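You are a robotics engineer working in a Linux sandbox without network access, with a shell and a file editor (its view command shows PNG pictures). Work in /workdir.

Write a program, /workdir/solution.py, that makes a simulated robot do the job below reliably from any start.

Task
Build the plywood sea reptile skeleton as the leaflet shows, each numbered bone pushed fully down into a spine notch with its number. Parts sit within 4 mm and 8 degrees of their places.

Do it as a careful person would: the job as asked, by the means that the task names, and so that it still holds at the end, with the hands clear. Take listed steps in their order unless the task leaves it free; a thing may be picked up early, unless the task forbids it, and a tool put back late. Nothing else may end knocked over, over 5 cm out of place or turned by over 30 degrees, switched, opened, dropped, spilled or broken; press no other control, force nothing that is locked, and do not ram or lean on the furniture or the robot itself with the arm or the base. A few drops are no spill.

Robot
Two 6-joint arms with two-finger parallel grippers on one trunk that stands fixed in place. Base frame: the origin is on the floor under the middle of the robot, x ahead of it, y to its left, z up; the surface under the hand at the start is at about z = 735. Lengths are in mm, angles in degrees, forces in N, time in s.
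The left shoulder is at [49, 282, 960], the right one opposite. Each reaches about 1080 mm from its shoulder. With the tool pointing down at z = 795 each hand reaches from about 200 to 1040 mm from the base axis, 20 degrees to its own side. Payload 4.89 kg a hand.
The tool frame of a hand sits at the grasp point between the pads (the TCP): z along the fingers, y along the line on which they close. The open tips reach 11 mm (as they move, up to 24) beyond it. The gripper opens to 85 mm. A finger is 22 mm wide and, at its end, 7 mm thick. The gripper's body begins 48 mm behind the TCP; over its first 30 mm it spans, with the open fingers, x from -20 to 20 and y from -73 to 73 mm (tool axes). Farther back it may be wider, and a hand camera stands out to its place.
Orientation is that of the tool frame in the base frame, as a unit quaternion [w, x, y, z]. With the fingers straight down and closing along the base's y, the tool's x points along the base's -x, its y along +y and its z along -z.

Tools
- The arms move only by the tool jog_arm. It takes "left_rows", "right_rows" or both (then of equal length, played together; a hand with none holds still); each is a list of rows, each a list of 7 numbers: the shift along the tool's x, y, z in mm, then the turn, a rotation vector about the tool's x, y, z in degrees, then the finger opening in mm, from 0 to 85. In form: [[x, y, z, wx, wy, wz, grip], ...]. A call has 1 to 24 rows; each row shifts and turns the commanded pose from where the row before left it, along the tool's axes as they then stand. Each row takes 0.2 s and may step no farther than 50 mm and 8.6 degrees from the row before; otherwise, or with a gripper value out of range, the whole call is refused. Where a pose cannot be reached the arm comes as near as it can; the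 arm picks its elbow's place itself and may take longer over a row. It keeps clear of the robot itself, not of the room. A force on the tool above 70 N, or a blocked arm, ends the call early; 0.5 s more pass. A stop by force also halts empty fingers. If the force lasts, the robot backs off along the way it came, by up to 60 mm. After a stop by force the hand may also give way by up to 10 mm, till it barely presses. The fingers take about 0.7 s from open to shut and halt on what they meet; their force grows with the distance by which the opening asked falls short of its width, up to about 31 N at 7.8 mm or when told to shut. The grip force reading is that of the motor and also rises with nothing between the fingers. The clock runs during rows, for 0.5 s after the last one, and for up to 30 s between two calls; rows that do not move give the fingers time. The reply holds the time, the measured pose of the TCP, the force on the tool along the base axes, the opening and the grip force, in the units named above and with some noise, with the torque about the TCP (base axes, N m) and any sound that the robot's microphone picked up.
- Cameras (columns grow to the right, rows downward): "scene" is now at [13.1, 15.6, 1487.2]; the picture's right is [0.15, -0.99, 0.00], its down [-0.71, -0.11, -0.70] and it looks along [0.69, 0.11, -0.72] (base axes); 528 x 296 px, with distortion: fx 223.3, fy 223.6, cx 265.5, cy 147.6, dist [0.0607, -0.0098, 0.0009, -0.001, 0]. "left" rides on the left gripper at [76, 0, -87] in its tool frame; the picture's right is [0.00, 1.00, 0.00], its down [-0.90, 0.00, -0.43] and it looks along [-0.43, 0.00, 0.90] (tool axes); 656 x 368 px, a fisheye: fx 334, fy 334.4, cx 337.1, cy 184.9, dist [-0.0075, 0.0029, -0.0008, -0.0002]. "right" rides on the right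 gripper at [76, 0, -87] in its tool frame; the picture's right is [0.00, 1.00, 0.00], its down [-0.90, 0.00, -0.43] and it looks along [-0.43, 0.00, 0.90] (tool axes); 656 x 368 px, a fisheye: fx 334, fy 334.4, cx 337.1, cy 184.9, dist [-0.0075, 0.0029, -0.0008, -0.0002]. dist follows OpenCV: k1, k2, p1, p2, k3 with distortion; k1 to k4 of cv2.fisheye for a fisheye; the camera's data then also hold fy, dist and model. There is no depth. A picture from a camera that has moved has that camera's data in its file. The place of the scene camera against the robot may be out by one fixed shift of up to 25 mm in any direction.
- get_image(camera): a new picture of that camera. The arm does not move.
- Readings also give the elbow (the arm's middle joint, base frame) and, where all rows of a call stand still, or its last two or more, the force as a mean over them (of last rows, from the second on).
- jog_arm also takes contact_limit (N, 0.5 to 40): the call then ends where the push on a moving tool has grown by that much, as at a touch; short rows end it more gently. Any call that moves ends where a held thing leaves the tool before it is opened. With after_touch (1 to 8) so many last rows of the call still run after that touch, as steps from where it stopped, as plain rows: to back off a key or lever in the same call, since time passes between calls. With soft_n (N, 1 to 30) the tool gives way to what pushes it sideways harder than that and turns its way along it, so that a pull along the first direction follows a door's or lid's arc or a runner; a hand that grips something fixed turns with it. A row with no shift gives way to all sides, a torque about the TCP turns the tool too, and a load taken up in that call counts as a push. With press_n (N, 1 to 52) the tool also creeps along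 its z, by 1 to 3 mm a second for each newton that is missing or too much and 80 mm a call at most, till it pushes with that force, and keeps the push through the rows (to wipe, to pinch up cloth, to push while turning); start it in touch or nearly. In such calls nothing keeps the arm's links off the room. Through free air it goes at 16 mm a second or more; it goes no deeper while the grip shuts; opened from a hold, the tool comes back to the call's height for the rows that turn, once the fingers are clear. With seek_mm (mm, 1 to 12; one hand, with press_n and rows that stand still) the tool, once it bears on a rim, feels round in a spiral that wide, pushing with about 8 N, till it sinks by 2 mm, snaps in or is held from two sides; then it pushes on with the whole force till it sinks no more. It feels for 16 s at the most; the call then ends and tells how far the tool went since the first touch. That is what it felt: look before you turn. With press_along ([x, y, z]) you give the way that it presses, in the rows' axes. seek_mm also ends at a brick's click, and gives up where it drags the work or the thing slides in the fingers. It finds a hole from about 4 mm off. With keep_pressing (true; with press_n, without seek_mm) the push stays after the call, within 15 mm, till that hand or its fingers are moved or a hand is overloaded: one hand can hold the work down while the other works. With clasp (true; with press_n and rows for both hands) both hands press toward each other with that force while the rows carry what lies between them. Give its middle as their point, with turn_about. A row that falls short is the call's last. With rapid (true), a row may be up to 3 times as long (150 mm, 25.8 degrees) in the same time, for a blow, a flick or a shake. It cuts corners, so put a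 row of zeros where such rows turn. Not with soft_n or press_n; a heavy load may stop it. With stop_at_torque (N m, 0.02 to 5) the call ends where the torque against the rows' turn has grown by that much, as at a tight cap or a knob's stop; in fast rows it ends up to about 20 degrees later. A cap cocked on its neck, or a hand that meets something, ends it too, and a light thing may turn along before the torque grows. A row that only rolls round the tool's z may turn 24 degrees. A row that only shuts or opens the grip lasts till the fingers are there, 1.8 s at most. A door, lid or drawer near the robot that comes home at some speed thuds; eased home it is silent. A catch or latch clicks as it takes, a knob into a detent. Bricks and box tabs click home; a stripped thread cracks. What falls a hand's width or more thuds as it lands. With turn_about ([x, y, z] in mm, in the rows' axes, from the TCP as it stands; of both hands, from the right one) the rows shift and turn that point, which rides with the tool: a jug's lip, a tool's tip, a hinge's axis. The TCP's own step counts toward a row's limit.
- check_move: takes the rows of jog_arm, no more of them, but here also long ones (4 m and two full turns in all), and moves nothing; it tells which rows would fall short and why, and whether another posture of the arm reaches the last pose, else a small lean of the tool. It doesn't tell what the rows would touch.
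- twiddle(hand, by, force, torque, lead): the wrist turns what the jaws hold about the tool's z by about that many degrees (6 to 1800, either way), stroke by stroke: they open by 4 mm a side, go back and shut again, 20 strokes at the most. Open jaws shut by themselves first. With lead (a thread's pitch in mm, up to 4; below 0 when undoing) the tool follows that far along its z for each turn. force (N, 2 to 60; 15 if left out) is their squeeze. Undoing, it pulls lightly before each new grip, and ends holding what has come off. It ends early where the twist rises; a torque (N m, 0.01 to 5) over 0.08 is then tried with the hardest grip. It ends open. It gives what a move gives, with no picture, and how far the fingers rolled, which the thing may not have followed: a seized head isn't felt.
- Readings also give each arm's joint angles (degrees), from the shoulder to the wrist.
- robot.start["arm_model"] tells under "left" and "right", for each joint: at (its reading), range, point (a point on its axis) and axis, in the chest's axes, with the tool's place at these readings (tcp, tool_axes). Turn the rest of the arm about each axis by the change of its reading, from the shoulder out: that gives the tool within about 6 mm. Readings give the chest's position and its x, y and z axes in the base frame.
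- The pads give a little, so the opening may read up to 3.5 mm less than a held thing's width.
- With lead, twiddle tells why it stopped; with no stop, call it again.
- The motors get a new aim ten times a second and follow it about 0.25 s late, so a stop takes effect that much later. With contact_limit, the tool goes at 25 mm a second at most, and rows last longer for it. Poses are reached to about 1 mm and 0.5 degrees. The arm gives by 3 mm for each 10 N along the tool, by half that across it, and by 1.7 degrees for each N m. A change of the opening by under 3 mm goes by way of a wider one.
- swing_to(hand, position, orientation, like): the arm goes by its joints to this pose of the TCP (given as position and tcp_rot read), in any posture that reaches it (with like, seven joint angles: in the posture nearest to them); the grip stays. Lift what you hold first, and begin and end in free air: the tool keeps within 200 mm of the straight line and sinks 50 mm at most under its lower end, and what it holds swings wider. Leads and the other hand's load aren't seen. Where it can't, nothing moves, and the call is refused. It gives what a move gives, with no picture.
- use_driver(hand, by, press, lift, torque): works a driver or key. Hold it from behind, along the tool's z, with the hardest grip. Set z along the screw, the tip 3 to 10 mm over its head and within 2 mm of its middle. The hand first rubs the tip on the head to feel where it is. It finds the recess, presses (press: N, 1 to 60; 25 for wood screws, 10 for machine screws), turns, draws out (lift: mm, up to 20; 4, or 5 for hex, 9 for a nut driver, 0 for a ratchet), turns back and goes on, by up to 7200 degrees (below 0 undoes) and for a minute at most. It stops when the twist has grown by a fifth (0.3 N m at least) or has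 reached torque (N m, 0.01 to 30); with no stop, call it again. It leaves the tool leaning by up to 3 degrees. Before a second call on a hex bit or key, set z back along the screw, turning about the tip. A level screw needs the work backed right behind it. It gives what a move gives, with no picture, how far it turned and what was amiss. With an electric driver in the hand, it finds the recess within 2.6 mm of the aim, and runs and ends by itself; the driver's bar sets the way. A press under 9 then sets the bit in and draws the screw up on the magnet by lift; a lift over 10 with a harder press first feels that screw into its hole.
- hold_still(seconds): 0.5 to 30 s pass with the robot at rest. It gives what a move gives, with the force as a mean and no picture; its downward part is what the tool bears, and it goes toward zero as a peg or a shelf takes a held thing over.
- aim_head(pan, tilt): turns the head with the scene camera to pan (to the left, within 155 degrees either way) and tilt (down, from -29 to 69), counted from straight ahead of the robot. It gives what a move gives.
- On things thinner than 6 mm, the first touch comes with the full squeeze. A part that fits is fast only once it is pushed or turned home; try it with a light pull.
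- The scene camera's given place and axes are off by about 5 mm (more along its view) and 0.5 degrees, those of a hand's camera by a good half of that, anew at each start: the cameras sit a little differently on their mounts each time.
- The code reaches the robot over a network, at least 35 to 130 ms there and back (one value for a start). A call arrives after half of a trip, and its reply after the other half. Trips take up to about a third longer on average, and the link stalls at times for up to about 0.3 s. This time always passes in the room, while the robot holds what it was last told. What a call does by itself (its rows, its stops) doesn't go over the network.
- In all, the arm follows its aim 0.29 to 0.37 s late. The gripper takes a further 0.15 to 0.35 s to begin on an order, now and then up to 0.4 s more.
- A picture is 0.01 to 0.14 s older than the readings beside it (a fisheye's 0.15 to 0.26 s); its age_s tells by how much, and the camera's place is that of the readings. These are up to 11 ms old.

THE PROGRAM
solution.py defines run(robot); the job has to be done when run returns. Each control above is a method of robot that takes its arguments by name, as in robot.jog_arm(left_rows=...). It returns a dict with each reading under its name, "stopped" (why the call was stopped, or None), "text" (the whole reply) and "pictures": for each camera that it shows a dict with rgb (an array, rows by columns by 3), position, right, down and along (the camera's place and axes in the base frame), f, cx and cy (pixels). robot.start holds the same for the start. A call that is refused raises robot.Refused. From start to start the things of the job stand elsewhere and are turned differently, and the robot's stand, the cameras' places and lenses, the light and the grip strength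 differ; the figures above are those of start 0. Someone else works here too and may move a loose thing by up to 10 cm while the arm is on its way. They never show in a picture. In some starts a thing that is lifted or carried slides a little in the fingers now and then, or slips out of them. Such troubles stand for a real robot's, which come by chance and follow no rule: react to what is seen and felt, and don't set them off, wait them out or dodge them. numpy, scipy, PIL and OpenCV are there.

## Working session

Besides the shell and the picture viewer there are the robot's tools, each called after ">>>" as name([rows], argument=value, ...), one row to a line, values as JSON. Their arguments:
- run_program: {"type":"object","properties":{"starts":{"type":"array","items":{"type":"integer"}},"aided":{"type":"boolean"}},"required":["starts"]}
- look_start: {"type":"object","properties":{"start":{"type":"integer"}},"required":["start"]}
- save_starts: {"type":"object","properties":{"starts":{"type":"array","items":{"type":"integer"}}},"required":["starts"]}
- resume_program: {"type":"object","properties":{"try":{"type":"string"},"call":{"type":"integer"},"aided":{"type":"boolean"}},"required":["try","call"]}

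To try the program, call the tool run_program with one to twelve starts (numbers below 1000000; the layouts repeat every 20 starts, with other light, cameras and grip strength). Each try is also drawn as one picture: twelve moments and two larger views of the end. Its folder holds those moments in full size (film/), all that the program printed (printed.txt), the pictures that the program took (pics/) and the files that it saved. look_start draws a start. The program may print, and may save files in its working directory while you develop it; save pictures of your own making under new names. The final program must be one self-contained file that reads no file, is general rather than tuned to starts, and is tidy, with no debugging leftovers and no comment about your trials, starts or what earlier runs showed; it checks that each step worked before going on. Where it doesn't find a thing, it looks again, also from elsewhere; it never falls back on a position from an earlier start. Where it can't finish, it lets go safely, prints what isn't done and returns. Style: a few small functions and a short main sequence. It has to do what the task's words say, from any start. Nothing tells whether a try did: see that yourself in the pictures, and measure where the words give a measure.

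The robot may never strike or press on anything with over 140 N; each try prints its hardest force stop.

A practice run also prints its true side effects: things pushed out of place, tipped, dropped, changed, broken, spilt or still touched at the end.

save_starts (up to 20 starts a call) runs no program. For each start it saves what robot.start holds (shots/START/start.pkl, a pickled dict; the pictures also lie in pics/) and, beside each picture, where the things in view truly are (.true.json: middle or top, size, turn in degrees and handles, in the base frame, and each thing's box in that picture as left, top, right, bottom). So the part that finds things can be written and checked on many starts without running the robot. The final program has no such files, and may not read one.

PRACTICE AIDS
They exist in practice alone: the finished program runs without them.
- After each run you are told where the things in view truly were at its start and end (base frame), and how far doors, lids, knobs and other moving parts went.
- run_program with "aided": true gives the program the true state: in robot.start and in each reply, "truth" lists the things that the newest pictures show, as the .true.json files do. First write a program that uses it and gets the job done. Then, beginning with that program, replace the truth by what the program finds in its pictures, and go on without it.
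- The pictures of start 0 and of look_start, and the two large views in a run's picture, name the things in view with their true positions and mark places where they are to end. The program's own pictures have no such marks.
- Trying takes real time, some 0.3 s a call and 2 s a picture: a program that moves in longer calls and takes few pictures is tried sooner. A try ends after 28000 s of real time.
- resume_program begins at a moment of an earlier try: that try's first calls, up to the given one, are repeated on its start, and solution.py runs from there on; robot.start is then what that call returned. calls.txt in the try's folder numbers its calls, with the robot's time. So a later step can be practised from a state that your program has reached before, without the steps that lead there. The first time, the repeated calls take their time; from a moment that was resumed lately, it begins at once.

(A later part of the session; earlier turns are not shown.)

```bash
cd /workdir && cat src/a_geom.py src/b_kit.py
```

```text
from collections import namedtuple
from contextlib import suppress
from functools import cached_property, lru_cache
from itertools import islice, product

import cv2
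import numpy as np
from scipy.ndimage import distance_transform_edt
from scipy.spatial import cKDTree
from scipy.spatial.transform import Rotation

EX, EY, EZ = np.eye(3)
inv = np.linalg.inv
FAR = 25.0


# ---------------------------------------------------------------- poses (4 x 4 matrices, mm and degrees)

def dot(a, b):
    return np.einsum("...i,...i->...", a, b)


def norm(vectors):
    return np.sqrt(dot(vectors, vectors))


def unit(vectors):
    return vectors / (norm(vectors)[..., None] + 1e-12)


def shift(x=0.0, y=0.0, z=0.0):
    pose = np.eye(4)
    pose[:3, 3] = x, y, z
    return pose


def turn(axis, degrees=1.0):
    pose = np.eye(4)
    pose[:3, :3] = Rotation.from_rotvec(np.multiply(axis, degrees), degrees=True).as_matrix()
    return pose


def frame(origin, x, y, z):
    pose = shift(*origin)
    pose[:3, :3] = np.column_stack([x, y, z])
    return pose


def frames(origins, x, y):
    """A stack of poses with these origins and x axes, their y axes as near y as can be."""
    poses = np.tile(np.eye(4), (len(origins), 1, 1))
    x, z = unit(x), unit(np.cross(x, y))
    poses[:, :3] = np.stack(np.broadcast_arrays(x, np.cross(z, x), z, origins), -1)
    return poses


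def twist(step, about=np.eye(4)):
    """The motion by six numbers: a shift along and a turn about the axes of a pose."""
    return about @ shift(*step[:3]) @ turn(step[3:]) @ inv(about)


def carry(pose, points):
    """Points moved by a pose, or by each of a stack of poses."""
    points = np.asarray(points, float)
    return points @ np.swapaxes(pose[..., :3, :3], -1, -2) + (pose[..., None, :3, 3] if points.ndim > 1 else pose[..., :3, 3])


def rotvec(pose):
    return Rotation.from_matrix(pose[:3, :3]).as_rotvec(degrees=True)


def lean(poses):
    """How far a tool is tilted from pointing straight down."""
    return np.degrees(np.arccos(np.clip(-poses[..., 2, 2], -1, 1)))


def random_search(score, spread):
    """The step, of about this spread, that score(steps, stage) rates highest."""
    random, mean, scatter = np.random.default_rng(0), np.zeros(len(spread)), np.eye(len(spread))
    for stage in range(8):
        trials = random.multivariate_normal(mean, scatter, 1200)
        elite = trials[np.argsort(0.003 * dot(trials, trials) - score(trials * spread, stage))[:40]]
        mean, scatter = elite[:10].mean(0), 1.5 * np.cov(elite.T) + 1e-3 * np.eye(len(spread))
    return mean * spread


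# ---------------------------------------------------------------- shapes

class Prism:
    """An outline in the x-z plane, drawn out along y to a thickness."""

    def __init__(self, outline, thickness, pose=np.eye(4)):
        self.outline = np.array(outline, float)
        if cv2.contourArea(self.outline.astype(np.float32), oriented=True) < 0:
            self.outline = self.outline[::-1]
        self.half, self.pose, self.back = thickness / 2, pose, inv(pose)
        low, high = self.outline.min(0), self.outline.max(0)
        self.low, self.high = np.insert(low, 1, -self.half), np.insert(high, 1, self.half)
        self.cell, self.corner, self.field = max(0.25, (high - low).max() / 900), low - 12, None

    def flat_distance(self, x, z):
        if self.field is None:
            size = np.ceil((self.outline.max(0) + 12 - self.corner) / self.cell).astype(int)
            mask = np.zeros(size[::-1], np.uint8)
            cv2.fillPoly(mask, [np.round((self.outline - self.corner) / self.cell * 16).astype(np.int32)], 1, shift=4)
            spread = [cv2.distanceTransform(m, cv2.DIST_L2, 5) for m in (1 - mask, mask)]
            self.field = (spread[0] - spread[1]).T * self.cell
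        u, v = (x - self.corner[0]) / self.cell + 0.5, (z - self.corner[1]) / self.cell + 0.5
        i, j = np.clip(u, 0, self.field.shape[0] - 1), np.clip(v, 0, self.field.shape[1] - 1)
        return self.field[i.astype(int), j.astype(int)] + np.hypot(u - i, v - j) * self.cell

    def distance(self, points):
        x, y, z = np.moveaxis(carry(self.back, points), -1, 0)
        return np.maximum(self.flat_distance(x, z), np.abs(y) - self.half)

    def hides(self, eye, points):
        eye, ray = carry(self.back, eye), self.back[:3, :3] @ (points - eye).T + 1e-9
        a, b = (self.low + 0.1 - eye)[:, None] / ray, (self.high - 0.1 - eye)[:, None] / ray
        near, far = np.maximum(np.minimum(a, b).max(0), 0), np.minimum(np.maximum(a, b).min(0), 1 - 0.8 / norm(ray.T))
        hit = near < far
        if hit.any():
            along = np.linspace(near[hit], far[hit], 12)
            hit[hit] = (self.flat_distance(eye[0] + along * ray[0, hit], eye[2] + along * ray[2, hit]) < -0.3).any(0)
        return hit

    def edges(self, gap):
        """Rows of point, tangent and the normals of the two faces that meet there."""
        rows = []
        ring = np.insert(self.outline, 1, 0, axis=1)
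        for before, a, b in zip(np.roll(ring, 1, 0), ring, np.roll(ring, -1, 0)):
            along, earlier = unit(b - a), unit(a - before)
            for side in (-EY, EY):
                rows += [(p + side * self.half, along, side, np.cross(EY, along)) for p in dots(a, b, gap)]
            if self.half > 3 and along @ earlier < 0.75:
                rows += [(p, EY, np.cross(EY, earlier), np.cross(EY, along))
                         for p in dots(a - EY * self.half, a + EY * self.half, gap)]
        return moved_edges(self.pose, np.array(rows))


def dots(a, b, gap):
    count = max(1, round(norm(b - a) / gap))
    return a + np.outer((np.arange(count) + 0.5) / count, b - a)


def moved_edges(pose, edges):
    edges = edges @ pose[:3, :3].T
    edges[:, 0] += pose[:3, 3]
    return edges


def box(x, y, z):
    return Prism([(x[0], z[0]), (x[1], z[0]), (x[1], z[1]), (x[0], z[1])], abs(y[1] - y[0]), shift(y=np.mean(y)))


def slab(outline, z):
    return Prism(outline, z[1] - z[0], frame((0, 0, np.mean(z)), EX, -EZ, EY))


def tube(radius, start, end):
    around = np.linspace(0, 2 * np.pi, 10, endpoint=False)
    along = np.subtract(end, start, dtype=float)
    middle = frames([np.add(start, end) / 2], np.cross(along, (1, 2, 3)), along)[0]
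    return Prism(radius * np.column_stack([np.cos(around), np.sin(around)]), norm(along), middle)


def mirrored(half):
    return list(half) + [(-x, z) for x, z in half[::-1]]


class Shape:
    """Prisms, and lines printed on them as (closed ring of points, normal)."""

    def __init__(self, prisms, prints=(), gap=1.5):
        self.prisms = prisms
        edges = np.vstack([p.edges(gap) for p in prisms])
        corners = np.vstack([carry(p.pose, np.insert(p.outline, 1, s * p.half, axis=1)) for p in prisms for s in (1, -1)])
        self.low, self.high = corners.min(0), corners.max(0)
        self.middle, self.radius = (self.low + self.high) / 2, norm(self.high - self.low) / 2
        probes = [edges[:, 0] + 3 * prisms[0].cell * (edges[:, i] - 0.5 * edges[:, 5 - i]) for i in (2, 3)]
        edges = edges[(self.distance(probes[0]) > 0) & (self.distance(probes[1]) > 0)]
        lines = [(p, unit(b - a), normal, normal) for ring, normal in prints
                 for a, b in zip(ring, np.roll(ring, -1, 0)) for p in dots(a, b, gap)]
        self.edges = np.vstack([edges, np.reshape(lines, (-1, 4, 3))])
        self.points = np.vstack([edges[::2 if gap < 2 else 1, 0], corners])

    def near(self, points, margin):
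        inside = np.abs(points - self.middle) < self.high - self.middle + margin
        return inside[..., 0] & inside[..., 1] & inside[..., 2]

    def distance(self, points):
        """How far these points lie outside the shape, up to FAR."""
        found, near = np.full(points.shape[:-1], FAR), self.near(points, FAR)
        if near.any():
            found[near] = np.minimum(np.min([p.distance(points[near]) for p in self.prisms], axis=0), FAR)
        return found


class Body:
    """A shape at a pose. It moves along with the parent that it sits on."""

    lost = False

    def __init__(self, shape, pose, parent=None):
        self.shape, self.local, self.parent = shape, pose, parent

    @property
    def pose(self):
        return self.parent.pose @ self.local if self.parent else self.local

    @pose.setter
    def pose(self, pose):
        self.local = inv(self.parent.pose) @ pose if self.parent else pose

    @property
    def middle(self):
        return carry(self.pose, self.shape.middle)

    def attach(self, parent):
        self.parent, self.pose = parent, self.pose

    def sits_on(self, other):
        return self is other or bool(self.parent) and self.parent.sits_on(other)

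    def distance(self, points):
        return self.shape.distance(carry(inv(self.pose), points))

    def hides(self, eye, points):
        back = inv(self.pose)
        eye, points = carry(back, eye), carry(back, points)
        return np.any([p.hides(eye, points) for p in self.shape.prisms], axis=0)


def clearance(points, bodies):
    return np.min([body.distance(points) for body in bodies], axis=0)


def gaps(shape, poses, bodies):
    """For each pose of a shape: its gap to the nearest of the bodies, up to FAR."""
    poses = np.reshape(poses, (-1, 4, 4))
    least = np.full(len(poses), FAR)
    for body in bodies:
        there = inv(body.pose) @ poses
        back = inv(there)
        near = (body.shape.near(carry(there, shape.middle), shape.radius + FAR)
                & shape.near(carry(back, body.shape.middle), body.shape.radius + FAR))
        if near.any():
            least[near] = np.min([least[near], body.shape.distance(carry(there[near], shape.points)).min(1),
                                  shape.distance(carry(back[near], body.shape.points)).min(1)], axis=0)
    return least


# ---------------------------------------------------------------- the kit (x across a part, y through it, z up)

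DOWN = frame((0, 0, 0), -EX, EY, -EZ)
ACROSS = turn(EZ, 90)
FLIP = turn(EZ, 180)
PAD_SPOTS = ((0, 9, 1), (6, 5, 2), (-6, 5, 2), (0, 2.8, 2), (9, 2.5, 2.5), (-9, 2.5, 2.5))  # aside, from the tip, cost


def tip_reach(opening):
    return np.interp(opening, [0, 22, 40, 60, 85], [24, 24, 22.4, 18.8, 10.7])


class Kind:
    """A kind of part: its shape, the tool's poses for a firm grip, the width held so, and spare pinches.

    It goes in by stages, each from a height over its seat at which it must line up with an opening to a height at which it is inside.
    slack is how far it may sit off its seat, along and about its axes."""

    def __init__(self, name, shape, firm, span, stages, slack=(3, 3, 2.5, 6, 6, 7), number=None, spare=()):
        self.name, self.shape, self.firm, self.span, self.spare = name, shape, firm, span, spare
        self.stages, self.slack, self.number = stages, slack, number

    def pinches(self):
        """Where two fingers can hold it, by the faces or by facing edges: middle, axis, width and cost."""
        prism = self.shape.prisms[0]
        rim = np.array([edge for edge in prism.edges(6) if edge[2] @ EY > 0.9 and abs(edge[1] @ EY) < 0.1])
        points, normals = rim[:, 0] * (1, 0, 1), rim[:, 3]
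        for point, normal in zip(points, normals):
            if prism.distance(point - 4 * normal) < 0:
                yield point - 4 * normal, EY, 2 * prism.half, 0
            ray = point - np.outer(np.arange(5, 68, 0.5), normal)
            end = ray[(prism.distance(ray) > 0).argmax()]
            facing = -normal @ normals[norm(points - end).argmin()]
            if facing > 0.98 and norm(end - point) > 5.2 and normal @ (1, 0, 0.01) > 0:
                yield (point + end) / 2, normal, norm(end - point), 20 * (1 - facing)

    @cached_property
    def grips(self):
        """Arrays of the tool's pose in the part's frame, the width held and the cost. Firm grips cost less than 1."""
        found = [(pose @ flip, self.span, k / 10) for k, pose in enumerate(self.firm) for flip in (np.eye(4), FLIP)]
        rolls = [turn(EY, angle) @ flip for angle in range(0, 360, 15) for flip in (np.eye(4), FLIP)]
        for middle, axis, span, cost in (*self.spare, *self.pinches()) if self.stages else ():
            start = frames([middle], np.cross(axis, EZ if axis is EY else EY), axis)[0]
            cost += norm(middle - self.shape.middle) / 60
            for aside, depth, weak in PAD_SPOTS:
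                found += [(pose, span, cost + weak) for pose in start @ rolls @ shift(aside, 0, depth - tip_reach(span))]
        return [np.array(column) for column in zip(*found)]


def plate(outline):
    return Shape([Prism(outline, 4)])


def top_grip(x, z):
    """The tool's pose for holding a part by its faces from above, the finger tips at this point."""
    return shift(x, 0, z + 24) @ DOWN


def bone(number, name, top, flank):
    """A tab on top, a flank on each side, and between them a slot. The slot ends at z = 0, 28 mm under the top."""
    mouth = flank[-1][1]
    half = [(4, top), (7, top - 3), (7, top - 16), *flank, (3.7, mouth), (2.2, mouth + 2), (2.2, top - 28)]
    slot = top - 28 - mouth
    return Kind(name, plate(np.subtract(mirrored(half), (0, top - 28))), [ACROSS @ top_grip(0, 14.5)], 14,
                [(slot + 9, slot + 2.5)], number=number)


def oval(x, y, z, wide, high):
    around = np.linspace(0, 2 * np.pi, 14, endpoint=False)
    return np.column_stack([x + wide * np.cos(around), np.full(14, y), z + high * np.sin(around)]), np.sign(y) * EY


def plinth_shape():
    corners = ((90, 35), (-90, 35), (-90, -35), (90, -35))
    rim = [(x + 20 * np.cos(a), y + 20 * np.sin(a))
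           for k, (x, y) in enumerate(corners) for a in np.radians(np.linspace(0, 90, 7) + 90 * k)]
    walls = [wall for x in SOCKETS for s in (1, -1) for wall in (
        box((x + s * 4.25, x + s * 9), (-22.2, 22.2), (13, 25)), box((x - 9, x + 9), (s * 22.2, s * 28), (13, 25)))]
    return Shape([slab(rim, (0, 13))] + walls, gap=2)


def spine_outline():
    outline = [(208, 66), (208, 87), (206, 89), (194, 89), (192, 86.5), (192, 74)]
    for _, x, floor, slope in NOTCHES:
        fore, aft = floor + 9 + slope, floor + 9 - slope
        outline += [(x + 3.7, fore), (x + 2.2, fore - 2), (x + 2.2, floor), (x - 2.2, floor), (x - 2.2, aft - 2), (x - 3.7, aft)]
    outline += [(-160, 26.6), (-190.4, 17.9), (-194.3, 12.7), (-142.7, 3.2), (-99.3, 0)]
    for x in SOCKETS:
        outline += [(x - 3.7, 0), (x - 2.2, 2), (x - 2.2, 6), (x + 2.2, 6), (x + 2.2, 2), (x + 3.7, 0)]
    return outline + [(85, 0), (203, 60.4)]


def rails(kind):
    """The pairs of rails that a part stands between on the tray."""
    spans = ((-86, -55), (54, 85)) if kind is SPINE else ((kind.shape.low[0] - 1.2, kind.shape.high[0] + 1.2),)
    return Shape([box(span, (s * 2.7, s * 7.25), (0, 10.3)) for span in spans for s in (1, -1)], gap=2.5)


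SOCKETS = (-55, 55)
NOTCHES = [  # number, place along the spine, height of the floor, rise of the rim
    (1, 164.3, 56, 1.4), (1, 140.3, 45.4, 1.4), (1, 116.3, 35, 1.6), (2, 90, 27, 0.6), (3, 66, 24.2, 0), (4, 44, 25.2, 0),
    (5, 22, 26.2, 0), (6, 0, 27, 0), (5, -22, 26, 0), (4, -44, 24.9, 0), (3, -66, 23.8, 0.2), (2, -90, 22, 0.4),
    (7, -118, 19.8, 0.3), (7, -144, 18.3, 0.2)]
NECK = bone(1, "neck bone", 43, [(12, 19), (22, 13), (23, 5.7), (16, 0)])
FLIPPERS = bone(2, "flipper pair", 68, [(20, 47), (36, 38), (60, 31), (78, 16.4), (86, 0), (74, 0), (62, 2.3), (44, 12.4),
                                        (30, 27), (12, 30), (9, 25)])
RIB3 = bone(3, "rib 3", 62, [(10.5, 43.2), (21.7, 33.5), (27.7, 23), (30, 10), (25, 0), (19, 0), (22, 10), (18.6, 23),
                             (11.6, 31.1), (9, 32.6), (9, 19)])
RIB4 = bone(4, "rib 4", 71, [(13.5, 50.8), (26.5, 41), (34.1, 28.2), (37, 13), (32, 0), (26, 0), (29, 13), (24.5, 29.8),
                             (14.6, 39.8), (9, 41.3), (9, 28)])
RIB5 = bone(5, "rib 5", 80, [(18.7, 57.8), (32, 47.5), (40.6, 33.2), (44, 16), (39, 0), (33, 0), (36, 15.6), (30.5, 35.6),
                             (18.2, 47.9), (9, 50.2), (9, 37)])
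RIB6 = bone(6, "rib 6", 89, [(22.3, 65.7), (36.9, 54.4), (47.2, 37.9), (51, 18.8), (46, 0), (40, 0), (43, 18.4), (36.6, 41.2),
                             (21.1, 56.5), (9, 58.1), (9, 46)])
TAIL = bone(7, "tail bone", 40, [(14, 12), (14, 0)])
STAND = Kind("stand", plate(mirrored([(2.2, 94), (2.2, 101), (3.7, 103), (11, 103), (11, 45), (20, 22.3), (20, 1.6), (18.5, 0)])),
             [ACROSS @ top_grip(0, 77)], 22, [(12, 0.5)], (2.5, 2.5, 3, 1.6, 2, 4))
SPINE = Kind("spine", plate(spine_outline()), [top_grip(x, z) for x, z in ((11, 14), (-20, 14), (82, 14), (-85, 11))], 4,
             [(15, 9), (6, 0.5)], (2.8, 3, 2.2, 5, 1.5, 3))
SKULL = Kind("skull", Shape([Prism([(-18, 0), (-21.5, 12), (-15, 25), (7, 26), (22, 17), (41, 12), (42.5, 4.5), (30, 0)], 12)],
                            [oval(x, y, 17.3, 5.5, high) for x, high in ((-6.5, 3), (10, 4.7)) for y in (-6, 6)]),
             [top_grip(0, 9)], 12, [(14, 9.5), (9.5, 5.5), (5.5, 1.2)],
             spare=[(np.array([10.5, y, 10.5]), EX, 64, 0) for y in (-2.4, 2.4)])
PLINTH = Kind("plinth", plinth_shape(), [shift(x) @ ACROSS @ top_grip(0, 14.5) for x in SOCKETS], 18, [], (15, 15, 3, 2, 2, 6))

TABLE_LEVEL = 735
FELT = np.array([(-276.7, -427.8, 0), (26.7, -427.8, 0), (26.7, 427.8, 0), (-276.7, 427.8, 0)])
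TRAY = Shape([slab([(-284.3, -439), (34.3, -439), (34.3, 439), (-284.3, 439)], (-9.5, 0))], [(FELT, EZ)], gap=4)
TABLE = Shape([slab([(-900, -1100), (500, -1100), (500, 1100), (-900, 1100)], (-60, -9))], gap=100)
LEAFLET = Shape([Prism([(-8, -9), (-8, 0), (145, 262), (165, 262), (215, -9)], 432)], gap=10)
PAGE_FOOT = np.array([(0, -210, -3), (50, -210, 84), (50, 210, 84), (0, 210, -3)])
RACK = [  # the tray's holders in the leaflet's order: what stands in each, and where
    (STAND, 0, 300), (STAND, 0, 385), (SPINE, 0, 0), (RIB5, 0, -280), (RIB5, -125, -385), (RIB6, -60, -275), (RIB3, -190, -390),
    (RIB3, -190, 385), (RIB4, -125, -290), (RIB4, -60, -385), (FLIPPERS, -130, 340), (FLIPPERS, -65, 340), (TAIL, -250, -385),
    (TAIL, -250, 300), (NECK, -250, -300), (NECK, -190, 290), (NECK, -250, 385)]


def seats(kind):
    """The poses that a part may have on the part that bears it."""
    if kind is SKULL:
        return [shift(200, 0, 75)]
    if kind is PLINTH:
        places = [shift(-212) @ ACROSS]
    elif kind is STAND:
        places = [shift(x, 0, 13) @ ACROSS for x in SOCKETS]
    elif kind is SPINE:
        places = [shift(z=101)]
    else:
        places = [shift(x, 0, floor) @ ACROSS for number, x, floor, _ in NOTCHES if number == kind.number]
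    return [place @ flip for place in places for flip in (np.eye(4), FLIP)]


class Part(Body):
    """A part of the kit. It is lost while its pose is only a guess, and placed once it was seen on its seat."""

    def __init__(self, kind, pose, parent=None, lost=False):
        super().__init__(kind.shape, pose, parent)
        self.kind, self.lost, self.placed, self.tries, self.searches = kind, lost, False, 0, 0

    def seated(self, times=1):
        """Whether it sits on one of its seats, within so many times its slack."""
        offs = [inv(seat) @ self.local for seat in seats(self.kind)]
        return any((np.abs([*off[:3, 3], *rotvec(off)]) < np.multiply(times, self.kind.slack)).all() for off in offs)
```

```bash
cd /workdir && cat src/c_vision.py
```

```text
# ---------------------------------------------------------------- pictures, and fitting shapes to their edges

EDGE = 0.4
BOLD_EDGE = 1.0
SEEN, SURE, CERTAIN = 0.4, 0.55, 0.66  # shares of a shape's edges that match the pictures


def lookup(image, at):
    flat = np.ascontiguousarray(at, np.float32).reshape(-1, 2)
    rows = np.pad(flat, ((0, -len(flat) % 1024), (0, 0))).reshape(-1, 1024, 2)
    found = cv2.remap(image, rows, None, cv2.INTER_LINEAR)
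    return found.reshape(-1, *image.shape[2:])[:len(flat)].reshape(at.shape[:-1] + image.shape[2:])


class View:
    """A picture. Its camera stands at holder @ mount[0]; the mount is shared by all pictures of a camera."""

    def __init__(self, picture, holder, mount, blockers=()):
        self.data, self.holder, self.mount, self.blockers = picture, holder, mount, list(blockers)
        self.rgb = np.asarray(picture["rgb"])

    @cached_property
    def slopes(self):
        smooth = cv2.GaussianBlur(self.rgb.astype(np.float32), (0, 0), 0.7)
        light = np.sqrt(cv2.GaussianBlur(smooth.mean(2), (0, 0), 3) + 8)[..., None]
        return [cv2.Scharr(smooth, cv2.CV_32F, dx, 1 - dx) / 32 / light for dx in (1, 0)]

    @property
    def pose(self):
        return self.holder @ self.mount[0]

    def project(self, points):
        x, y, z = np.moveaxis(carry(inv(self.pose), points), -1, 0)
        k, r = self.data["dist"], np.hypot(x, y) + 1e-9
        a = np.arctan2(r, z)
        scale = a * (1 + a * a * (k[0] + a * a * (k[1] + a * a * (k[2] + a * a * k[3])))) / r
        return np.stack([self.data["f"] * x * scale + self.data["cx"], self.data["fy"] * y * scale + self.data["cy"]], -1)

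    def shows(self, points, scene=()):
        off = self.project(points) - np.array(self.rgb.shape[1::-1]) / 2
        seen = (norm(off) < self.rgb.shape[1] / 2 - 8) & (np.abs(off[:, 1]) < len(self.rgb) / 2 - 5)
        eye, points = self.pose[:3, 3], points[seen]
        ray, length, free = unit(points - eye), norm(points - eye), np.ones(len(points), bool)
        for body in dict.fromkeys([*self.blockers, *scene]):
            middle = body.middle - eye
            ahead = ray @ middle
            along = np.clip(ahead, 0, length)
            near = free & (along * (along - 2 * ahead) + middle @ middle < (body.shape.radius + 3) ** 2)
            if near.any():
                free[near] = ~body.hides(eye, points[near])
        seen[seen] = free
        return seen

    def visible_edges(self, body, scene=()):
        edges = moved_edges(body.pose, body.shape.edges)
        sight = unit(self.pose[:3, 3] - edges[:, 0])
        facing = np.einsum("nij,nj->ni", edges[:, 1:], sight)
        edges = edges[(facing[:, 1:].max(1) > 0.05) & (np.abs(facing[:, 0]) < 0.95)]
        return edges[self.shows(edges[:, 0], [body, *scene])]

    def across(self, edges):
        """Where the edge points appear, and the picture's direction across them."""
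        at = self.project(edges[:, 0])
        return at, unit(self.project(edges[:, 0] + edges[:, 1]) - at)[:, ::-1] * (1, -1)

    def sensitivity(self, points, normal):
        """Pixels across an edge for each mm that a point moves along x, y and z."""
        at = self.project(points)
        return np.column_stack([dot(self.project(points + 0.1 * e) - at, normal) * 10 for e in np.eye(3)])

    def peaks(self, at, normal, reach):
        """At each half pixel along the normals: how clear an edge peaks there (0 to 1), and its exact offset."""
        steps = np.arange(-reach - 0.5, reach + 0.6, 0.5)
        gx, gy = (lookup(slope, at[:, None] + steps[:, None] * normal[:, None]) for slope in self.slopes)
        slope = gx * normal[:, None, :1] + gy * normal[:, None, 1:]
        strength = norm(slope) ** 5 / (dot(gx, gx) + dot(gy, gy) + 1e-9) ** 2
        left, mid, right = strength[:, :-2], strength[:, 1:-1], strength[:, 2:]
        between = np.clip((right - left) / np.maximum(2 * mid - left - right, 1e-6), -1, 1)
        return ((mid > left) & (mid >= right)) * mid ** 2 / (mid ** 2 + EDGE ** 2), steps[1:-1] + between / 4


def motion_rows(pull, points, about):
    pull = pull @ about[:3, :3]
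    return np.hstack([pull, np.radians(np.cross(carry(inv(about), points), pull))])


def coarse_step(rows, clear, spread):
    """The step that puts most edge points near peaks. rows turn a step into pixel offsets."""
    every = len(rows) // 900 + 1
    rows, clear = rows[::every], clear[::every]

    def score(steps, stage):
        blur = max(2.5 - 0.3 * stage, 1)
        near = np.max([np.exp(-0.125 * (k / blur) ** 2) * np.roll(clear, k, axis=1) for k in range(-12, 13)], axis=0)
        index = np.clip(np.round(2 * steps @ rows.T).astype(int) + near.shape[1] // 2, 0, near.shape[1] - 1)
        return near[np.arange(len(rows)), index].mean(1)

    return random_search(score, spread)


def fit(views, group, leeway, scene=(), about=None, mount_leeway=0.0):
    """Moves the first body of a rigid group (and the camera's mount) till its edges lie on those of the pictures.

    leeway is how far it may be off along and about its own axes, or those of about.
    Returns the share of its edges that match."""
    body, spread = group[0], np.maximum(np.concatenate([leeway, np.broadcast_to(mount_leeway, 6)]), 1e-4)
    about, total = body.pose @ shift(*body.shape.middle) if about is None else about, np.zeros(12)
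    for stage, reach in enumerate((25, 2, 1.5, 1.2, 1, 1, 1)):
        if stage < 2:
            pairs = [(view, np.vstack([view.visible_edges(member, [*scene, *group]) for member in group])) for view in views]
            pairs = [(view, moved_edges(inv(body.pose), edges)) for view, edges in pairs if len(edges) > 8]
            if not pairs:
                return 0.0
        found = []
        for view, local in pairs:
            edges = moved_edges(body.pose, local)
            at, normal = view.across(edges)
            pull = view.sensitivity(edges[:, 0], normal)
            rows = np.hstack([motion_rows(pull, edges[:, 0], about), -motion_rows(pull, edges[:, 0], view.pose)])
            found.append((rows, *view.peaks(at, normal, max(reach, 4))))
        rows, clear, offset = map(np.vstack, zip(*found))
        weight = clear * np.exp(-0.5 * (offset / reach) ** 2)
        offset, weight = offset[np.arange(len(rows)), weight.argmax(1)], weight.max(1)
        trust = weight / (reach * reach + 2 * offset ** 2)
        step = coarse_step(rows, clear, spread) if stage == 0 else np.linalg.solve(
            np.diag(spread ** -2) + rows.T @ (rows * trust[:, None]), rows.T @ (offset * trust) - total / spread ** 2)
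        total += step
        body.pose = twist(step[:6], about) @ body.pose
        if np.any(mount_leeway):
            views[0].mount[0] = views[0].mount[0] @ twist(step[6:])
    return weight.mean()


def find_patch(views, corners, coloured, guess, spread):
    """The pose of a flat rectangle of one colour. It is sought along x, along y and about z from the guess."""
    u, v = np.random.default_rng(0).uniform(-0.12, 1.12, (2, 500, 1))
    points = corners[0] + u * (corners[1] - corners[0]) + v * (corners[3] - corners[0])
    inside = np.where((np.abs(u - 0.5) < 0.5) & (np.abs(v - 0.5) < 0.5), 1, -1)[:, 0]
    votes = [(np.where(coloured(*np.moveaxis(view.rgb + 8.0, 2, 0)), 1, -1) * (view.rgb.max(2) > 35)).astype(np.float32)
             for view in views]

    def poses(steps):
        angle = np.radians(steps[:, 2:])
        return guess @ frames(steps * (1, 1, 0), np.cos(angle) * EX + np.sin(angle) * EY, EY)

    def score(steps, _):
        moved = carry(poses(steps), points)
        return sum(lookup(vote, view.project(moved)) @ inside for view, vote in zip(views, votes)) / len(points)

    return poses(random_search(score, np.array(spread))[None])[0]


# ---------------------------------------------------------------- finding a part wherever it lies

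def strange_edges(view, scene):
    """For each pixel: how far off the nearest edge is that the scene doesn't explain, and that edge's normal."""
    gx, gy = view.slopes
    xx, xy, yy = dot(gx, gx), dot(gx, gy), dot(gy, gy)
    angle, power = np.arctan2(2 * xy, xx - yy) / 2, np.sqrt(xx + yy)
    normal, pixels = np.dstack([np.cos(angle), np.sin(angle)]), np.dstack(np.indices(power.shape)[::-1])
    ridge = (power > BOLD_EDGE) & (power >= lookup(power, pixels + normal)) & (power > lookup(power, pixels - normal))
    known = np.zeros(power.shape, np.uint8)
    for body in scene:
        edges = view.visible_edges(body, scene)
        ends = np.stack([view.project(edges[:, 0] + s * edges[:, 1]) for s in (-2, 2)], 1)
        cv2.polylines(known, list(np.round(ends * 4).astype(np.int32)), False, 1, 2, shift=2)
    distance, nearest = distance_transform_edt(~ridge | (known > 0), return_indices=True)
    return distance.astype(np.float32), normal[tuple(nearest)]


def edge_cloud(views, scene, low, high):
    """The points in a box at which strange edges of several pictures meet: position, tangent and certainty."""
    maps = [strange_edges(view, scene) for view in views]
    directions = unit(np.random.default_rng(0).normal(size=(200, 3))).astype(np.float32)
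    coarse = np.stack(np.mgrid[low[0]:high[0]:12, low[1]:high[1]:12, 0:1], -1)[:, :, 0]

    def fine(values):
        return cv2.resize(values.astype(np.float32), None, fx=6, fy=6)

    cloud = [np.zeros((0, 7))]
    for z in np.arange(low[2], high[2], 2):
        layer, hits = coarse + z * EZ, []
        for view, (distance, _) in zip(views, maps):
            away = norm(layer - view.pose[:3, 3])
            reach = np.where(away < 520, 0.4 + 1.2 * view.data["f"] / away, -1)
            hits.append(cv2.remap(distance, fine(view.project(layer)), None, cv2.INTER_LINEAR, borderValue=FAR) < fine(reach))
        chosen = np.sum(hits, axis=0) >= 3
        points, hits = fine(layer)[chosen].astype(float), np.array(hits)[:, chosen].T
        free = clearance(points, scene) > 1.5
        points, hits = points[free], hits[free]
        if len(points):
            seen = np.array([view.shows(points, scene) for view in views]).T
            planes = np.stack([unit(view.sensitivity(points, lookup(normal, view.project(points))))
                               for view, (_, normal) in zip(views, maps)], 1).astype(np.float32)
            hits &= seen
            support = np.zeros((len(points), len(directions)), np.float32)
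            for hit, plane in zip(hits.T, planes.swapaxes(0, 1)):
                support[hit] += np.exp(-(plane[hit] @ directions.T / 0.2) ** 2)
            weight = hits * np.exp(-(np.einsum("nvi,ni->nv", planes, directions[support.argmax(1)]) / 0.25) ** 2)
            spreads, axes = np.linalg.eigh(np.einsum("nv,nvi,nvj->nij", weight, planes, planes))
            certainty = (weight.sum(1) - 1.5) / np.maximum(seen.sum(1) - 1, 4)
            cloud.append(np.column_stack([points, axes[..., 0], certainty])[(certainty > 0.25) & (spreads[:, 1] > 0.08)])
    return np.vstack(cloud)


def pair_frames(edges, first, second):
    """For pairs of edge points: a frame that the pair fixes, and numbers that describe the pair in that frame."""
    line = edges[second, :3] - edges[first, :3]
    a, b = (edges[k, 3:6] * np.sign(dot(edges[k, 3:6], line) + 1e-9)[:, None] for k in (first, second))
    poses = frames(edges[first, :3] + line / 2, line, a)
    a, b = (np.einsum("ni,nij->nj", tangent, poses[:, :3, :3]) for tangent in (a, b))
    useful = (a[:, 1] > 0.5) & (a[:, 0] > 0.05) & (norm(line) > 12)
    return poses[useful], np.column_stack([norm(line), 14 * a[:, :2], 14 * b])[useful]


def likely_poses(shape, cloud, scene):
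    """Distinct poses that put many of the shape's edges on the cloud and keep it out of the scene, best first."""
    random, model, tree = np.random.default_rng(0), shape.edges[:, :2].reshape(-1, 6), cKDTree(cloud[:, :3])
    drawn = random.choice(len(cloud), (4000, 100), p=cloud[:, 6] ** 2 / (cloud[:, 6] ** 2).sum())
    near = norm(cloud[drawn[:, 1:], :3] - cloud[drawn[:, :1], :3]) < min(1.6 * shape.radius, 150)
    there, wanted = pair_frames(cloud, drawn[:, 0], drawn[np.arange(len(drawn)), 1 + near.argmax(1)])
    here, known = pair_frames(model, *random.integers(len(model), size=(2, 60000)))
    poses = (there[:, None] @ inv(here)[cKDTree(known).query(wanted, 24)[1]]).reshape(-1, 4, 4)
    for count, keep in ((12, 6000), (50, 1200), (200, 500)):
        sample = model[random.choice(len(model), count)]
        distance, nearest = tree.query(carry(poses, sample[:, :3]), distance_upper_bound=5)
        match = np.vstack([cloud, np.zeros(7)])[nearest]
        parallel = dot(sample[:, 3:] @ poses[:, :3, :3].swapaxes(1, 2), match[..., 3:6]) ** 4
        score = (np.sqrt(match[..., 6]) * parallel * np.exp(-(distance / 3) ** 2)).mean(1)
        poses = poses[np.argsort(-score)[:keep]]
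    taken = []
    for pose in poses:
        points = carry(pose, shape.points)
        if all(other.query(points)[0].mean() > 2 for other in taken) and -5 < gaps(shape, pose, scene)[0] < 6:
            taken.append(cKDTree(points))
            yield pose


def best_match(views, shape, cloud, scene):
    """The share of matching edges and the pose of the likeliest match. One place after another is tried till it is certain."""
    rated = [(0, None)]
    for count in (6, 4, 3, 3, 3, 3):
        trials = [Body(shape, pose) for pose in islice(likely_poses(shape, cloud, scene), count)] if len(cloud) > 15 else []
        rated += [(fit(views, [trial], (1.5, 1.5, 1.5, 3, 3, 3), scene), trial.pose) for trial in trials]
        rated.sort(key=lambda pair: -pair[0])
        if not trials or rated[0][0] > CERTAIN:
            break
        cloud = cloud[clearance(cloud[:, :3], trials) > 8]
    return rated[0]
```

```bash
cd /workdir && cat src/d_arm.py src/e_cell.py
```

```text
# ---------------------------------------------------------------- the hands

CAMERA = shift(76.3, 0, -86.6) @ turn(EY, -25.5) @ frame((0, 0, 0), EY, -EX, EZ)
WRIST = Shape([tube(45, (-145, 0, 0), (45, 0, 0)), tube(45, (-100, -45, 0), (-100, 175, 0))], gap=25)
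FOREARM = Shape([tube(50, (0, 0, 0), (440, 0, 0))], gap=25)
UPPER_ARM = Shape([tube(74, (-70, 138, 0), (495, 138, 0))] + [tube(74, (x, -60, 0), (x, 215, 0)) for x in (0, 425)], gap=30)
ROLL = 145
GAPE = 10


class Trouble(Exception):
    """A step did not work out."""


def gripper(opening, camera=True):
    return gripper_shape(round(np.clip(opening, 0, 85) / 2), camera)


@lru_cache(None)
def gripper_shape(h, camera):
    """The gripper with its fingers h from the middle, and its camera, in the tool frame."""
    tip = tip_reach(2 * h)
    prisms = [box((-20, 20), (-42, 42), (-80, -48)), box((-42, 42), (-45, 45), (-290, -80)), box((-66, -42), (-22, 22), (-165, -100))]
    prisms += [box((42, 100), (-25, 25), (-135, -80))] * camera
    for s in (1, -1):
        prisms += [Prism([(s * y, z) for y, z in outline], width, ACROSS) for width, outline in (
            (22, [(h, tip), (h + 7, tip), (h + 7, tip - 38), (h, tip - 38)]),
            (15, [(h + 7, tip - 5), (h + 12, tip - 5), (h + 13.5, tip - 40), (h + 7, tip - 40)]),
            (30, [(h + 1, tip - 38), (h + 14, tip - 39), (h + 31, tip - 46), (66 + h / 6, -68), (66, -92), (8, -92)]),
            (39, [(h + 1, tip - 62), (h + 18, tip - 62), (28, -85), (6, -85)]))]
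    return Shape(prisms, gap=8)


def sight_pose(point, yaw, tilt, distance):
    """The tool's pose for looking at a point along this heading, tilted so far from straight down."""
    line = shift(*point) @ turn(EZ, yaw) @ turn(EY, -tilt) @ shift(z=distance)
    return line @ turn(EY, 15) @ DOWN @ shift(*-CAMERA[:3, 3])


class Hand(Body):
    def __init__(self, robot, side):
        super().__init__(None, np.eye(4))
        self.robot, self.side, self.sign = robot, side, 1 if side == "left" else -1
        self.shoulder = robot.start["arm_model"][side]["point"][0] + np.array(robot.start["chest position"])
        self.mount, self.opening, self.other = [CAMERA], 85.0, None
        self.rest = shift(400, self.sign * 520, 1080) @ DOWN
        self.load, self.span, self.grip = None, 0, None
        self.note(robot.start)

    def limbs(self, poses):
        """For a stack of tool poses: the arm's shapes with their poses, and the last joint's turn (180 if out of reach)."""
        joint = carry(poses, (0, 0, -242)) - self.shoulder
        swing = np.arctan2(joint[:, 1:2], joint[:, :1]) + self.sign * np.arcsin(134 / np.maximum(norm(joint[:, :2]), 134))[:, None]
        out, side = np.cos(swing) * EX + np.sin(swing) * EY, np.cos(swing) * EY - np.sin(swing) * EX
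        link = np.cross(poses[:, :3, 2], side)
        end = joint - 100 * unit(link) + self.sign * 127 * side
        radius, height = (end * out).sum(1, keepdims=True), end[:, 2:]
        stretch = np.hypot(radius, height)
        rise = np.arctan2(height, radius) + np.arccos(np.minimum((425 ** 2 - 392 ** 2 + stretch ** 2) / (850 * stretch), 1))
        elbow = 425 * (np.cos(rise) * out + np.sin(rise) * EZ)
        roll = np.degrees(np.arccos(np.clip(-(poses[:, :3, 0] * unit(link)).sum(1), -1, 1)))
        within = (stretch[:, 0] < 810) & (stretch[:, 0] > 170) & (norm(link) > 0.4) & (np.minimum(joint, end)[:, 0] > 60)
        return [(WRIST, frames(self.shoulder + joint, link, self.sign * side)), (FOREARM, frames(self.shoulder + end, elbow - end, side)),
                (UPPER_ARM, frames(self.shoulder + 0 * end, elbow, -self.sign * side))], np.where(within, roll, 180)

    def roll(self, poses):
        return self.limbs(np.reshape(poses, (-1, 4, 4)))[1]

    def bodies(self, pose=None):
        """The gripper and the arm, as they are or at another pose."""
        pose = self.pose if pose is None else pose
        return [Body(self.shape, pose)] + [Body(shape, poses[0]) for shape, poses in self.limbs(pose[None])[0]]

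    def raised(self, pose, height):
        """A pose lifted to this height, and drawn toward the shoulder as far as the arm's reach demands."""
        inward = unit((self.shoulder - pose[:3, 3]) * (1, 1, 0))
        poses = np.array([shift(*(d * inward + (height - pose[2, 3]) * EZ)) @ pose for d in range(0, 200, 10)])
        return poses[(self.roll(poses) < ROLL).argmax()]

    def path(self, waypoints, stride):
        """The poses on the way through the waypoints, with a halt at each. The wrist turns the way that keeps it off its stops."""
        middle, poses = turn(EZ, -20 * self.sign) @ DOWN, []
        stops = [np.concatenate([pose[:3, 3], rotvec(pose @ middle.T)]) for pose in (self.pose, *waypoints)]
        for a, b in zip(stops, stops[1:]):
            count = int(np.ceil(max(norm((b - a)[:3]) / stride, norm((b - a)[3:]) / 8) - 1e-6))
            poses += poses[-1:] * (count > 0) + [twist(at) @ middle for at in np.linspace(a, b, count + 1)[1:]]
        return np.array(poses or [self.pose])

    def note(self, reply):
        """Takes in a reply's readings, and notices when the load has left the fingers."""
        w, *axis = reply[self.side + "_tcp_rot"]
        self.local = frame(reply[self.side + "_position"], *Rotation.from_quat([*axis, w]).as_matrix().T)
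        self.width, self.time = reply[self.side + "_width"], reply["time"]
        self.shape = gripper(self.width)
        if self.load and (self.width < self.span - 2.5 or "left the tool" in (reply.get("stopped") or "")):
            part, self.load = self.load, None
            part.attach(None)
            part.lost = True
            raise Trouble(f"the {part.kind.name} slipped out of the {self.side} hand")

    def move(self, *waypoints, stride=None, **options):
        """Goes straight from one waypoint to the next. Tells whether it got to the last."""
        poses = self.path(waypoints, stride or (30 if self.load else 45))
        steps = inv(np.concatenate([[self.pose], poses[:-1]])) @ poses
        rows = [[*step[:3, 3].tolist(), *rotvec(step).tolist(), float(self.opening)] for step in steps]
        for first in range(0, len(rows), 24):
            reply = self.robot.jog_arm(**{self.side + "_rows": rows[first:first + 24]}, **options)
            self.note(reply)
            miss = inv(self.pose) @ poses[:first + 24][-1]
            if reply["stopped"] or norm(miss[:3, 3]) > 7 or norm(rotvec(miss)) > 4:
                return False
        return True

    def creep(self, goal, way, distances):
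        """Nears a goal along a line, and stops if it touches something. Small sideways errors are mended only in part,
        since the arm moves in small jumps."""
        for distance in distances:
            error = goal[:3, 3] - distance * way - self.pose[:3, 3]
            ahead = (error @ way) * way
            step = ahead + (error - ahead) * np.clip(np.abs(error - ahead) / 2, 0.4, 1)
            turned = rotvec(inv(self.pose) @ goal)
            if not self.move(shift(*step) @ self.pose @ turn(turned, np.clip(norm(turned), 0.5, 1)), contact_limit=4):
                return False
        return True

    def line_up(self, goal, way, distance, within=1.0):
        """Gets exactly onto the line to a goal, at this distance from it."""
        for _ in range(6):
            error = goal[:3, 3] - distance * way - self.pose[:3, 3]
            if norm(np.cross(error, way)) < 0.6 and abs(error @ way) < within or not self.creep(goal, way, [distance]):
                return

    def set_opening(self, opening):
        for _ in range(2 * (opening != self.opening)):
            self.opening = opening
            reply = self.robot.jog_arm(**{self.side + "_rows": [[0, 0, 0, 0, 0, 0, float(opening)]]})
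            self.note(reply)
            if not reply["stopped"]:
                return

    def let_go(self):
        """Opens the fingers and draws them back."""
        self.load = None
        self.set_opening(self.span + GAPE)
        self.move(self.pose @ shift(z=-20), stride=10)
        self.move(self.pose @ shift(z=-25 - lean(self.pose) / 2))

    def picture(self):
        picture = self.robot.get_image(camera=self.side)["pictures"][self.side]
        axes = np.column_stack([picture["right"], picture["down"], picture["along"]]) @ CAMERA[:3, :3].T
        self.local = frame(self.pose[:3, 3], *Rotation.from_matrix(axes).as_matrix().T)
        return View(picture, self.pose, self.mount, [Body(gripper(self.width, camera=False), self.pose), *self.other.bodies()])


# ---------------------------------------------------------------- the work cell: moving about and keeping track of things

SURVEY = [  # for the left hand: the place on the tray, and the heading, tilt and distance of the look at it
    (-130, 340, 0, 15, 300), (70, 350, 0, 20, 320), (50, 380, -35, 35, 300), (-70, 340, 0, 45, 280), (60, 330, 45, 35, 300),
    (-130, 340, 60, 35, 280), (-130, 250, -90, 25, 280), (-100, 100, -45, 40, 280), (-100, 100, 0, 0, 280)]
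STRIP = [(0, 100, -90, 20, 300), (-30, 280, 0, -5, 300), (0, 150, 50, 25, 300)]  # the same for each strip of table before the tray
RING = [(0, 5, 250), (-60, 25, 250), (-120, 25, 250), (-95, 50, 270), (-45, 55, 270), (0, 35, 250), (0, 60, 290), (45, 55, 270),
        (95, 50, 270), (120, 25, 250), (60, 25, 250)]
FRONT = [(-75, 55, 290), (-40, 55, 290), (0, 50, 290), (0, 15, 290), (40, 55, 290), (75, 55, 290)]


class Cell:
    def __init__(self, robot):
        self.robot, self.hands = robot, (Hand(robot, "left"), Hand(robot, "right"))
        self.hands[0].other, self.hands[1].other = self.hands[::-1]
        self.tray = Body(TRAY, shift(800, 0, TABLE_LEVEL + 9))
        self.leaflet = Body(LEAFLET, shift(80), self.tray)
        self.fixtures = [Body(TABLE, np.eye(4), self.tray), self.tray, self.leaflet]
        self.fixtures += [Body(rails(kind), shift(x, y) @ ACROSS, self.tray) for kind, x, y in RACK]
        self.plinth, self.skull = (Part(kind, self.tray.pose @ shift(-250), lost=True) for kind in (PLINTH, SKULL))
        racked = [Part(kind, shift(x, y, -kind.shape.low[2]) @ ACROSS, self.tray) for kind, x, y in RACK]
        self.parts, self.spine = [self.plinth, *racked, self.skull], racked[2]

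    def scene(self, *without):
        """The things whose place is known, but for these and all that sits on them."""
        things = self.fixtures + self.parts
        without += tuple(thing for thing in things if thing.lost)
        return [thing for thing in things if not any(thing.sits_on(other) for other in without)]

    def stack(self, bearer):
        """A thing, and after it all that sits on it."""
        return [bearer] + [thing for thing in self.scene() if thing.sits_on(bearer) and thing is not bearer and thing.shape not in (TABLE, LEAFLET)]

    def room(self, hand, poses, things, opening=None):
        """For each tool pose: the gap that the arm and its load keep from the things, negative if out of reach."""
        poses = np.reshape(poses, (-1, 4, 4))
        limbs, roll = hand.limbs(poses)
        least, within = np.full(len(poses), -FAR), roll < ROLL
        moving = [(gripper(opening) if opening else hand.shape, poses), *limbs]
        moving += [(hand.load.shape, poses @ hand.load.local)] if hand.load else []
        least[within] = np.min([gaps(shape, stack[within], things) for shape, stack in moving], axis=0)
        return least

    def outlet(self, hand, pose, opening):
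        """The pose, this one or one near it, from which the hand can rise without catching under anything."""
        away = unit((pose[:3, 3] - self.plinth.middle) * (1, 1, 0))
        for out in (pose, shift(*60 * away) @ pose, pose @ shift(z=-80), shift(*130 * away) @ pose):
            way = [*np.linspace(pose, out, 5)[5 if out is pose else 1:], *(hand.raised(out, out[2, 3] + z) for z in range(20, 150, 20))]
            if self.room(hand, way, self.scene(hand), opening).min() > 5:
                return out
        return pose

    def route(self, hand, target, other_at=None, opening=None):
        """The lowest way to a pose that keeps clear of everything, as waypoints. None if there is none."""
        things = self.scene(hand) + hand.other.bodies(other_at)
        at_start, at_end = self.room(hand, [hand.pose, target], things, opening)
        if at_end <= 1:
            return None
        first, last = (self.outlet(hand, pose, opening) for pose in (hand.pose, target))
        heights = np.arange(max(first[2, 3], last[2, 3]), 1170, 25)
        routes = [[target]] + [[first, hand.raised(first, z), hand.raised(last, z), last, target] for z in heights]
        for margin, route in product((13, 5), routes):
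            poses = hand.path(route, margin + 2)
            leaving, coming = (norm(poses[:, :3, 3] - end[:3, 3]) < 40 for end in (hand.pose, target))
            needed = np.minimum(np.where(leaving, min(at_start - 1, margin), margin), np.where(coming, at_end - 1, margin))
            if all((self.room(hand, poses[k::4], things, opening) >= needed[k::4]).all() for k in range(min(4, len(poses)))):
                return route
        return None

    def reach(self, hand, target):
        route = self.route(hand, target)
        return bool(route) and hand.move(*route)

    def travel(self, hand, target, then=()):
        """Goes to a pose. The other arm makes way if it must, also for the poses that come then."""
        crowded = self.room(hand, [target, *then], hand.other.bodies()).min() < 20
        if crowded or not self.reach(hand, target):
            self.park(hand.other)
            if not self.reach(hand, target):
                raise Trouble(f"the {hand.side} hand finds no clear way")

    def park(self, hand):
        if norm((hand.pose - hand.rest)[:3, 3]) > 10 and not hand.load:
            self.reach(hand, hand.rest)

    def aim(self, hand, point, sights, shun=()):
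        """Brings a hand's camera to the first of these sights of a point that it can take up."""
        for sight in sights:
            pose = sight_pose(point, *sight)
            if self.room(hand, pose, self.scene() + hand.other.bodies() + list(shun), 85)[0] > 20 and self.reach(hand, pose):
                hand.set_opening(85)
                return True
        return False

    def look(self, *hands):
        reply = self.robot.hold_still(seconds=0.5)
        for hand in self.hands:
            hand.note(reply)
        return [hand.picture() for hand in hands]

    def look_round(self, point, sights, enough):
        """Pictures of a point from several sides, by the nearer hand and, if those are not enough, by the other."""
        views, left = [], list(sights)
        for hand in sorted(self.hands, key=lambda hand: norm(hand.shoulder - point)):
            if len(views) < enough:
                self.park(hand.other)
                for sight in list(left):
                    if self.aim(hand, point, [sight, (*sight[:2], sight[2] + 70)]):
                        views += self.look(hand)
                        left.remove(sight)
        return views

    def look_over(self, hand):
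        """Pictures of the hand's half of the table."""
        views = []
        self.park(hand.other)
        strips = [np.add(row, (x, 0, 0, 0, 0)) for x in np.arange(-330, min(330 - self.tray.pose[0, 3], -331), -150) for row in STRIP]
        for x, y, yaw, tilt, distance in SURVEY + strips:
            sights = [(hand.sign * yaw, tilt + more, distance + farther) for farther in (0, 90) for more in (0, 15, 30)]
            if self.aim(hand, carry(self.tray.pose, (x, hand.sign * y, 0)), sights):
                views += self.look(hand)
        return views

    def find_leaflet(self, views):
        self.leaflet.pose = find_patch(views, PAGE_FOOT, lambda r, g, b: (b > 0.8 * r) & (r > 0.9 * g), self.tray.pose @ shift(80), (20, 50, 3))

    def find_tray(self):
        """Finds the tray by its green felt and its holders."""
        views = []
        for x, y in ((640, 230), (560, 330), (720, 180)):
            for hand in self.hands:
                self.travel(hand, sight_pose((x, hand.sign * y, TABLE_LEVEL), 0, 12, 470))
                views += self.look(hand)
            self.tray.pose = find_patch(views, FELT, lambda r, g, b: (g > 1.04 * r) & (b < 1.2 * g), self.tray.pose, (90, 90, 6))
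            if fit(views, self.stack(self.tray), (8, 8, 3, 0.1, 0.1, 1)) > SEEN:
                return views
        raise Trouble("the tray of parts is not to be seen")

    def survey(self):
        """Finds everything that the job needs, and learns from the tray how each camera sits on its mount."""
        views = self.find_tray()
        self.find_leaflet(views)
        for hand in self.hands:
            own = self.look_over(hand)
            if fit(own, self.stack(self.tray), (3, 3, 2, 0.1, 0.1, 0.4), self.scene(), mount_leeway=(3, 3, 4, 0.3, 0.3, 0.3)) < SURE:
                raise Trouble(f"the {hand.side} camera's pictures don't match the tray")
            views += own
        self.find_leaflet(views)
        self.recognise(views, *self.table_top(), 30)

    def table_top(self):
        """The middle and the half sizes of the part of the table that the hands can work on."""
        x, y, z = self.tray.pose[:3, 3]
        return np.array([x / 2 + 250, y / 2, z]), (x / 2 - 20, 600)

    def recognise(self, views, spot, reach, top):
        """Seeks the lost parts about a spot. Each gets the pose that matches the pictures best."""
        for part in sorted((part for part in self.parts if part.lost), key=lambda part: -part.shape.radius):
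            scene = self.scene()
            share, pose = best_match(views, part.shape, edge_cloud(views, scene, spot - (*reach, 8), spot + (*reach, top)), scene)
            if share > SEEN:
                part.pose, part.lost = pose, share < SURE

    def search_near(self, part):
        spot = np.append(part.middle[:2], self.tray.pose[2, 3])
        views = self.look_round(spot + 10 * EZ, RING, 7)
        for other in self.parts:
            if not other.lost and not other.placed and norm(other.middle - spot) < 130:
                other.lost = not self.measure(other, views)
        over_model = self.spine.placed and norm((spot - self.spine.middle)[:2]) < 260
        self.recognise(views, spot, np.full(2, 110 + part.shape.radius), 200 if over_model else 100)

    def search_table(self, _):
        views = [view for hand in self.hands for view in self.look_over(hand)]
        self.recognise(views, *self.table_top(), 50)

    def locate(self, part):
        """Looks for a lost part where it is likeliest, then all over the table, then closely at the best guess."""
        for search in (self.search_near, self.search_table, self.search_near):
            search(part)
            if not part.lost:
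                return
        raise Trouble(f"the {part.kind.name} is nowhere to be seen")

    def measure(self, part, views, leeway=(1.5, 1.5, 2.5, 2, 2, 2)):
        """Measures a part anew, the spine together with its bones. Tells whether it was seen."""
        before = part.pose
        seen = fit(views, self.stack(part) if part is self.spine else [part], leeway, self.scene()) > SEEN
        if not seen:
            part.pose = before
        return seen

    def inspect(self):
        """Looks the model over from several sides. What is off its seat counts as not placed, unless it is joined to others."""
        views = self.look_round(carry(self.plinth.pose, (0, 0, 90)), FRONT, 5)
        for part in self.parts:
            if part.placed and not self.plinth.lost:
                part.lost = not self.measure(part, views)
                joined = len(self.stack(part)) > 1 or part.kind is STAND and self.spine.placed or part is self.skull and part.seated(3)
                if part.lost and part is not self.plinth or not (part.lost or joined or part.seated()):
                    for other in [other for other in self.parts if other.sits_on(part)]:
                        other.placed, other.lost = False, part.lost
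                        other.attach(None)
```

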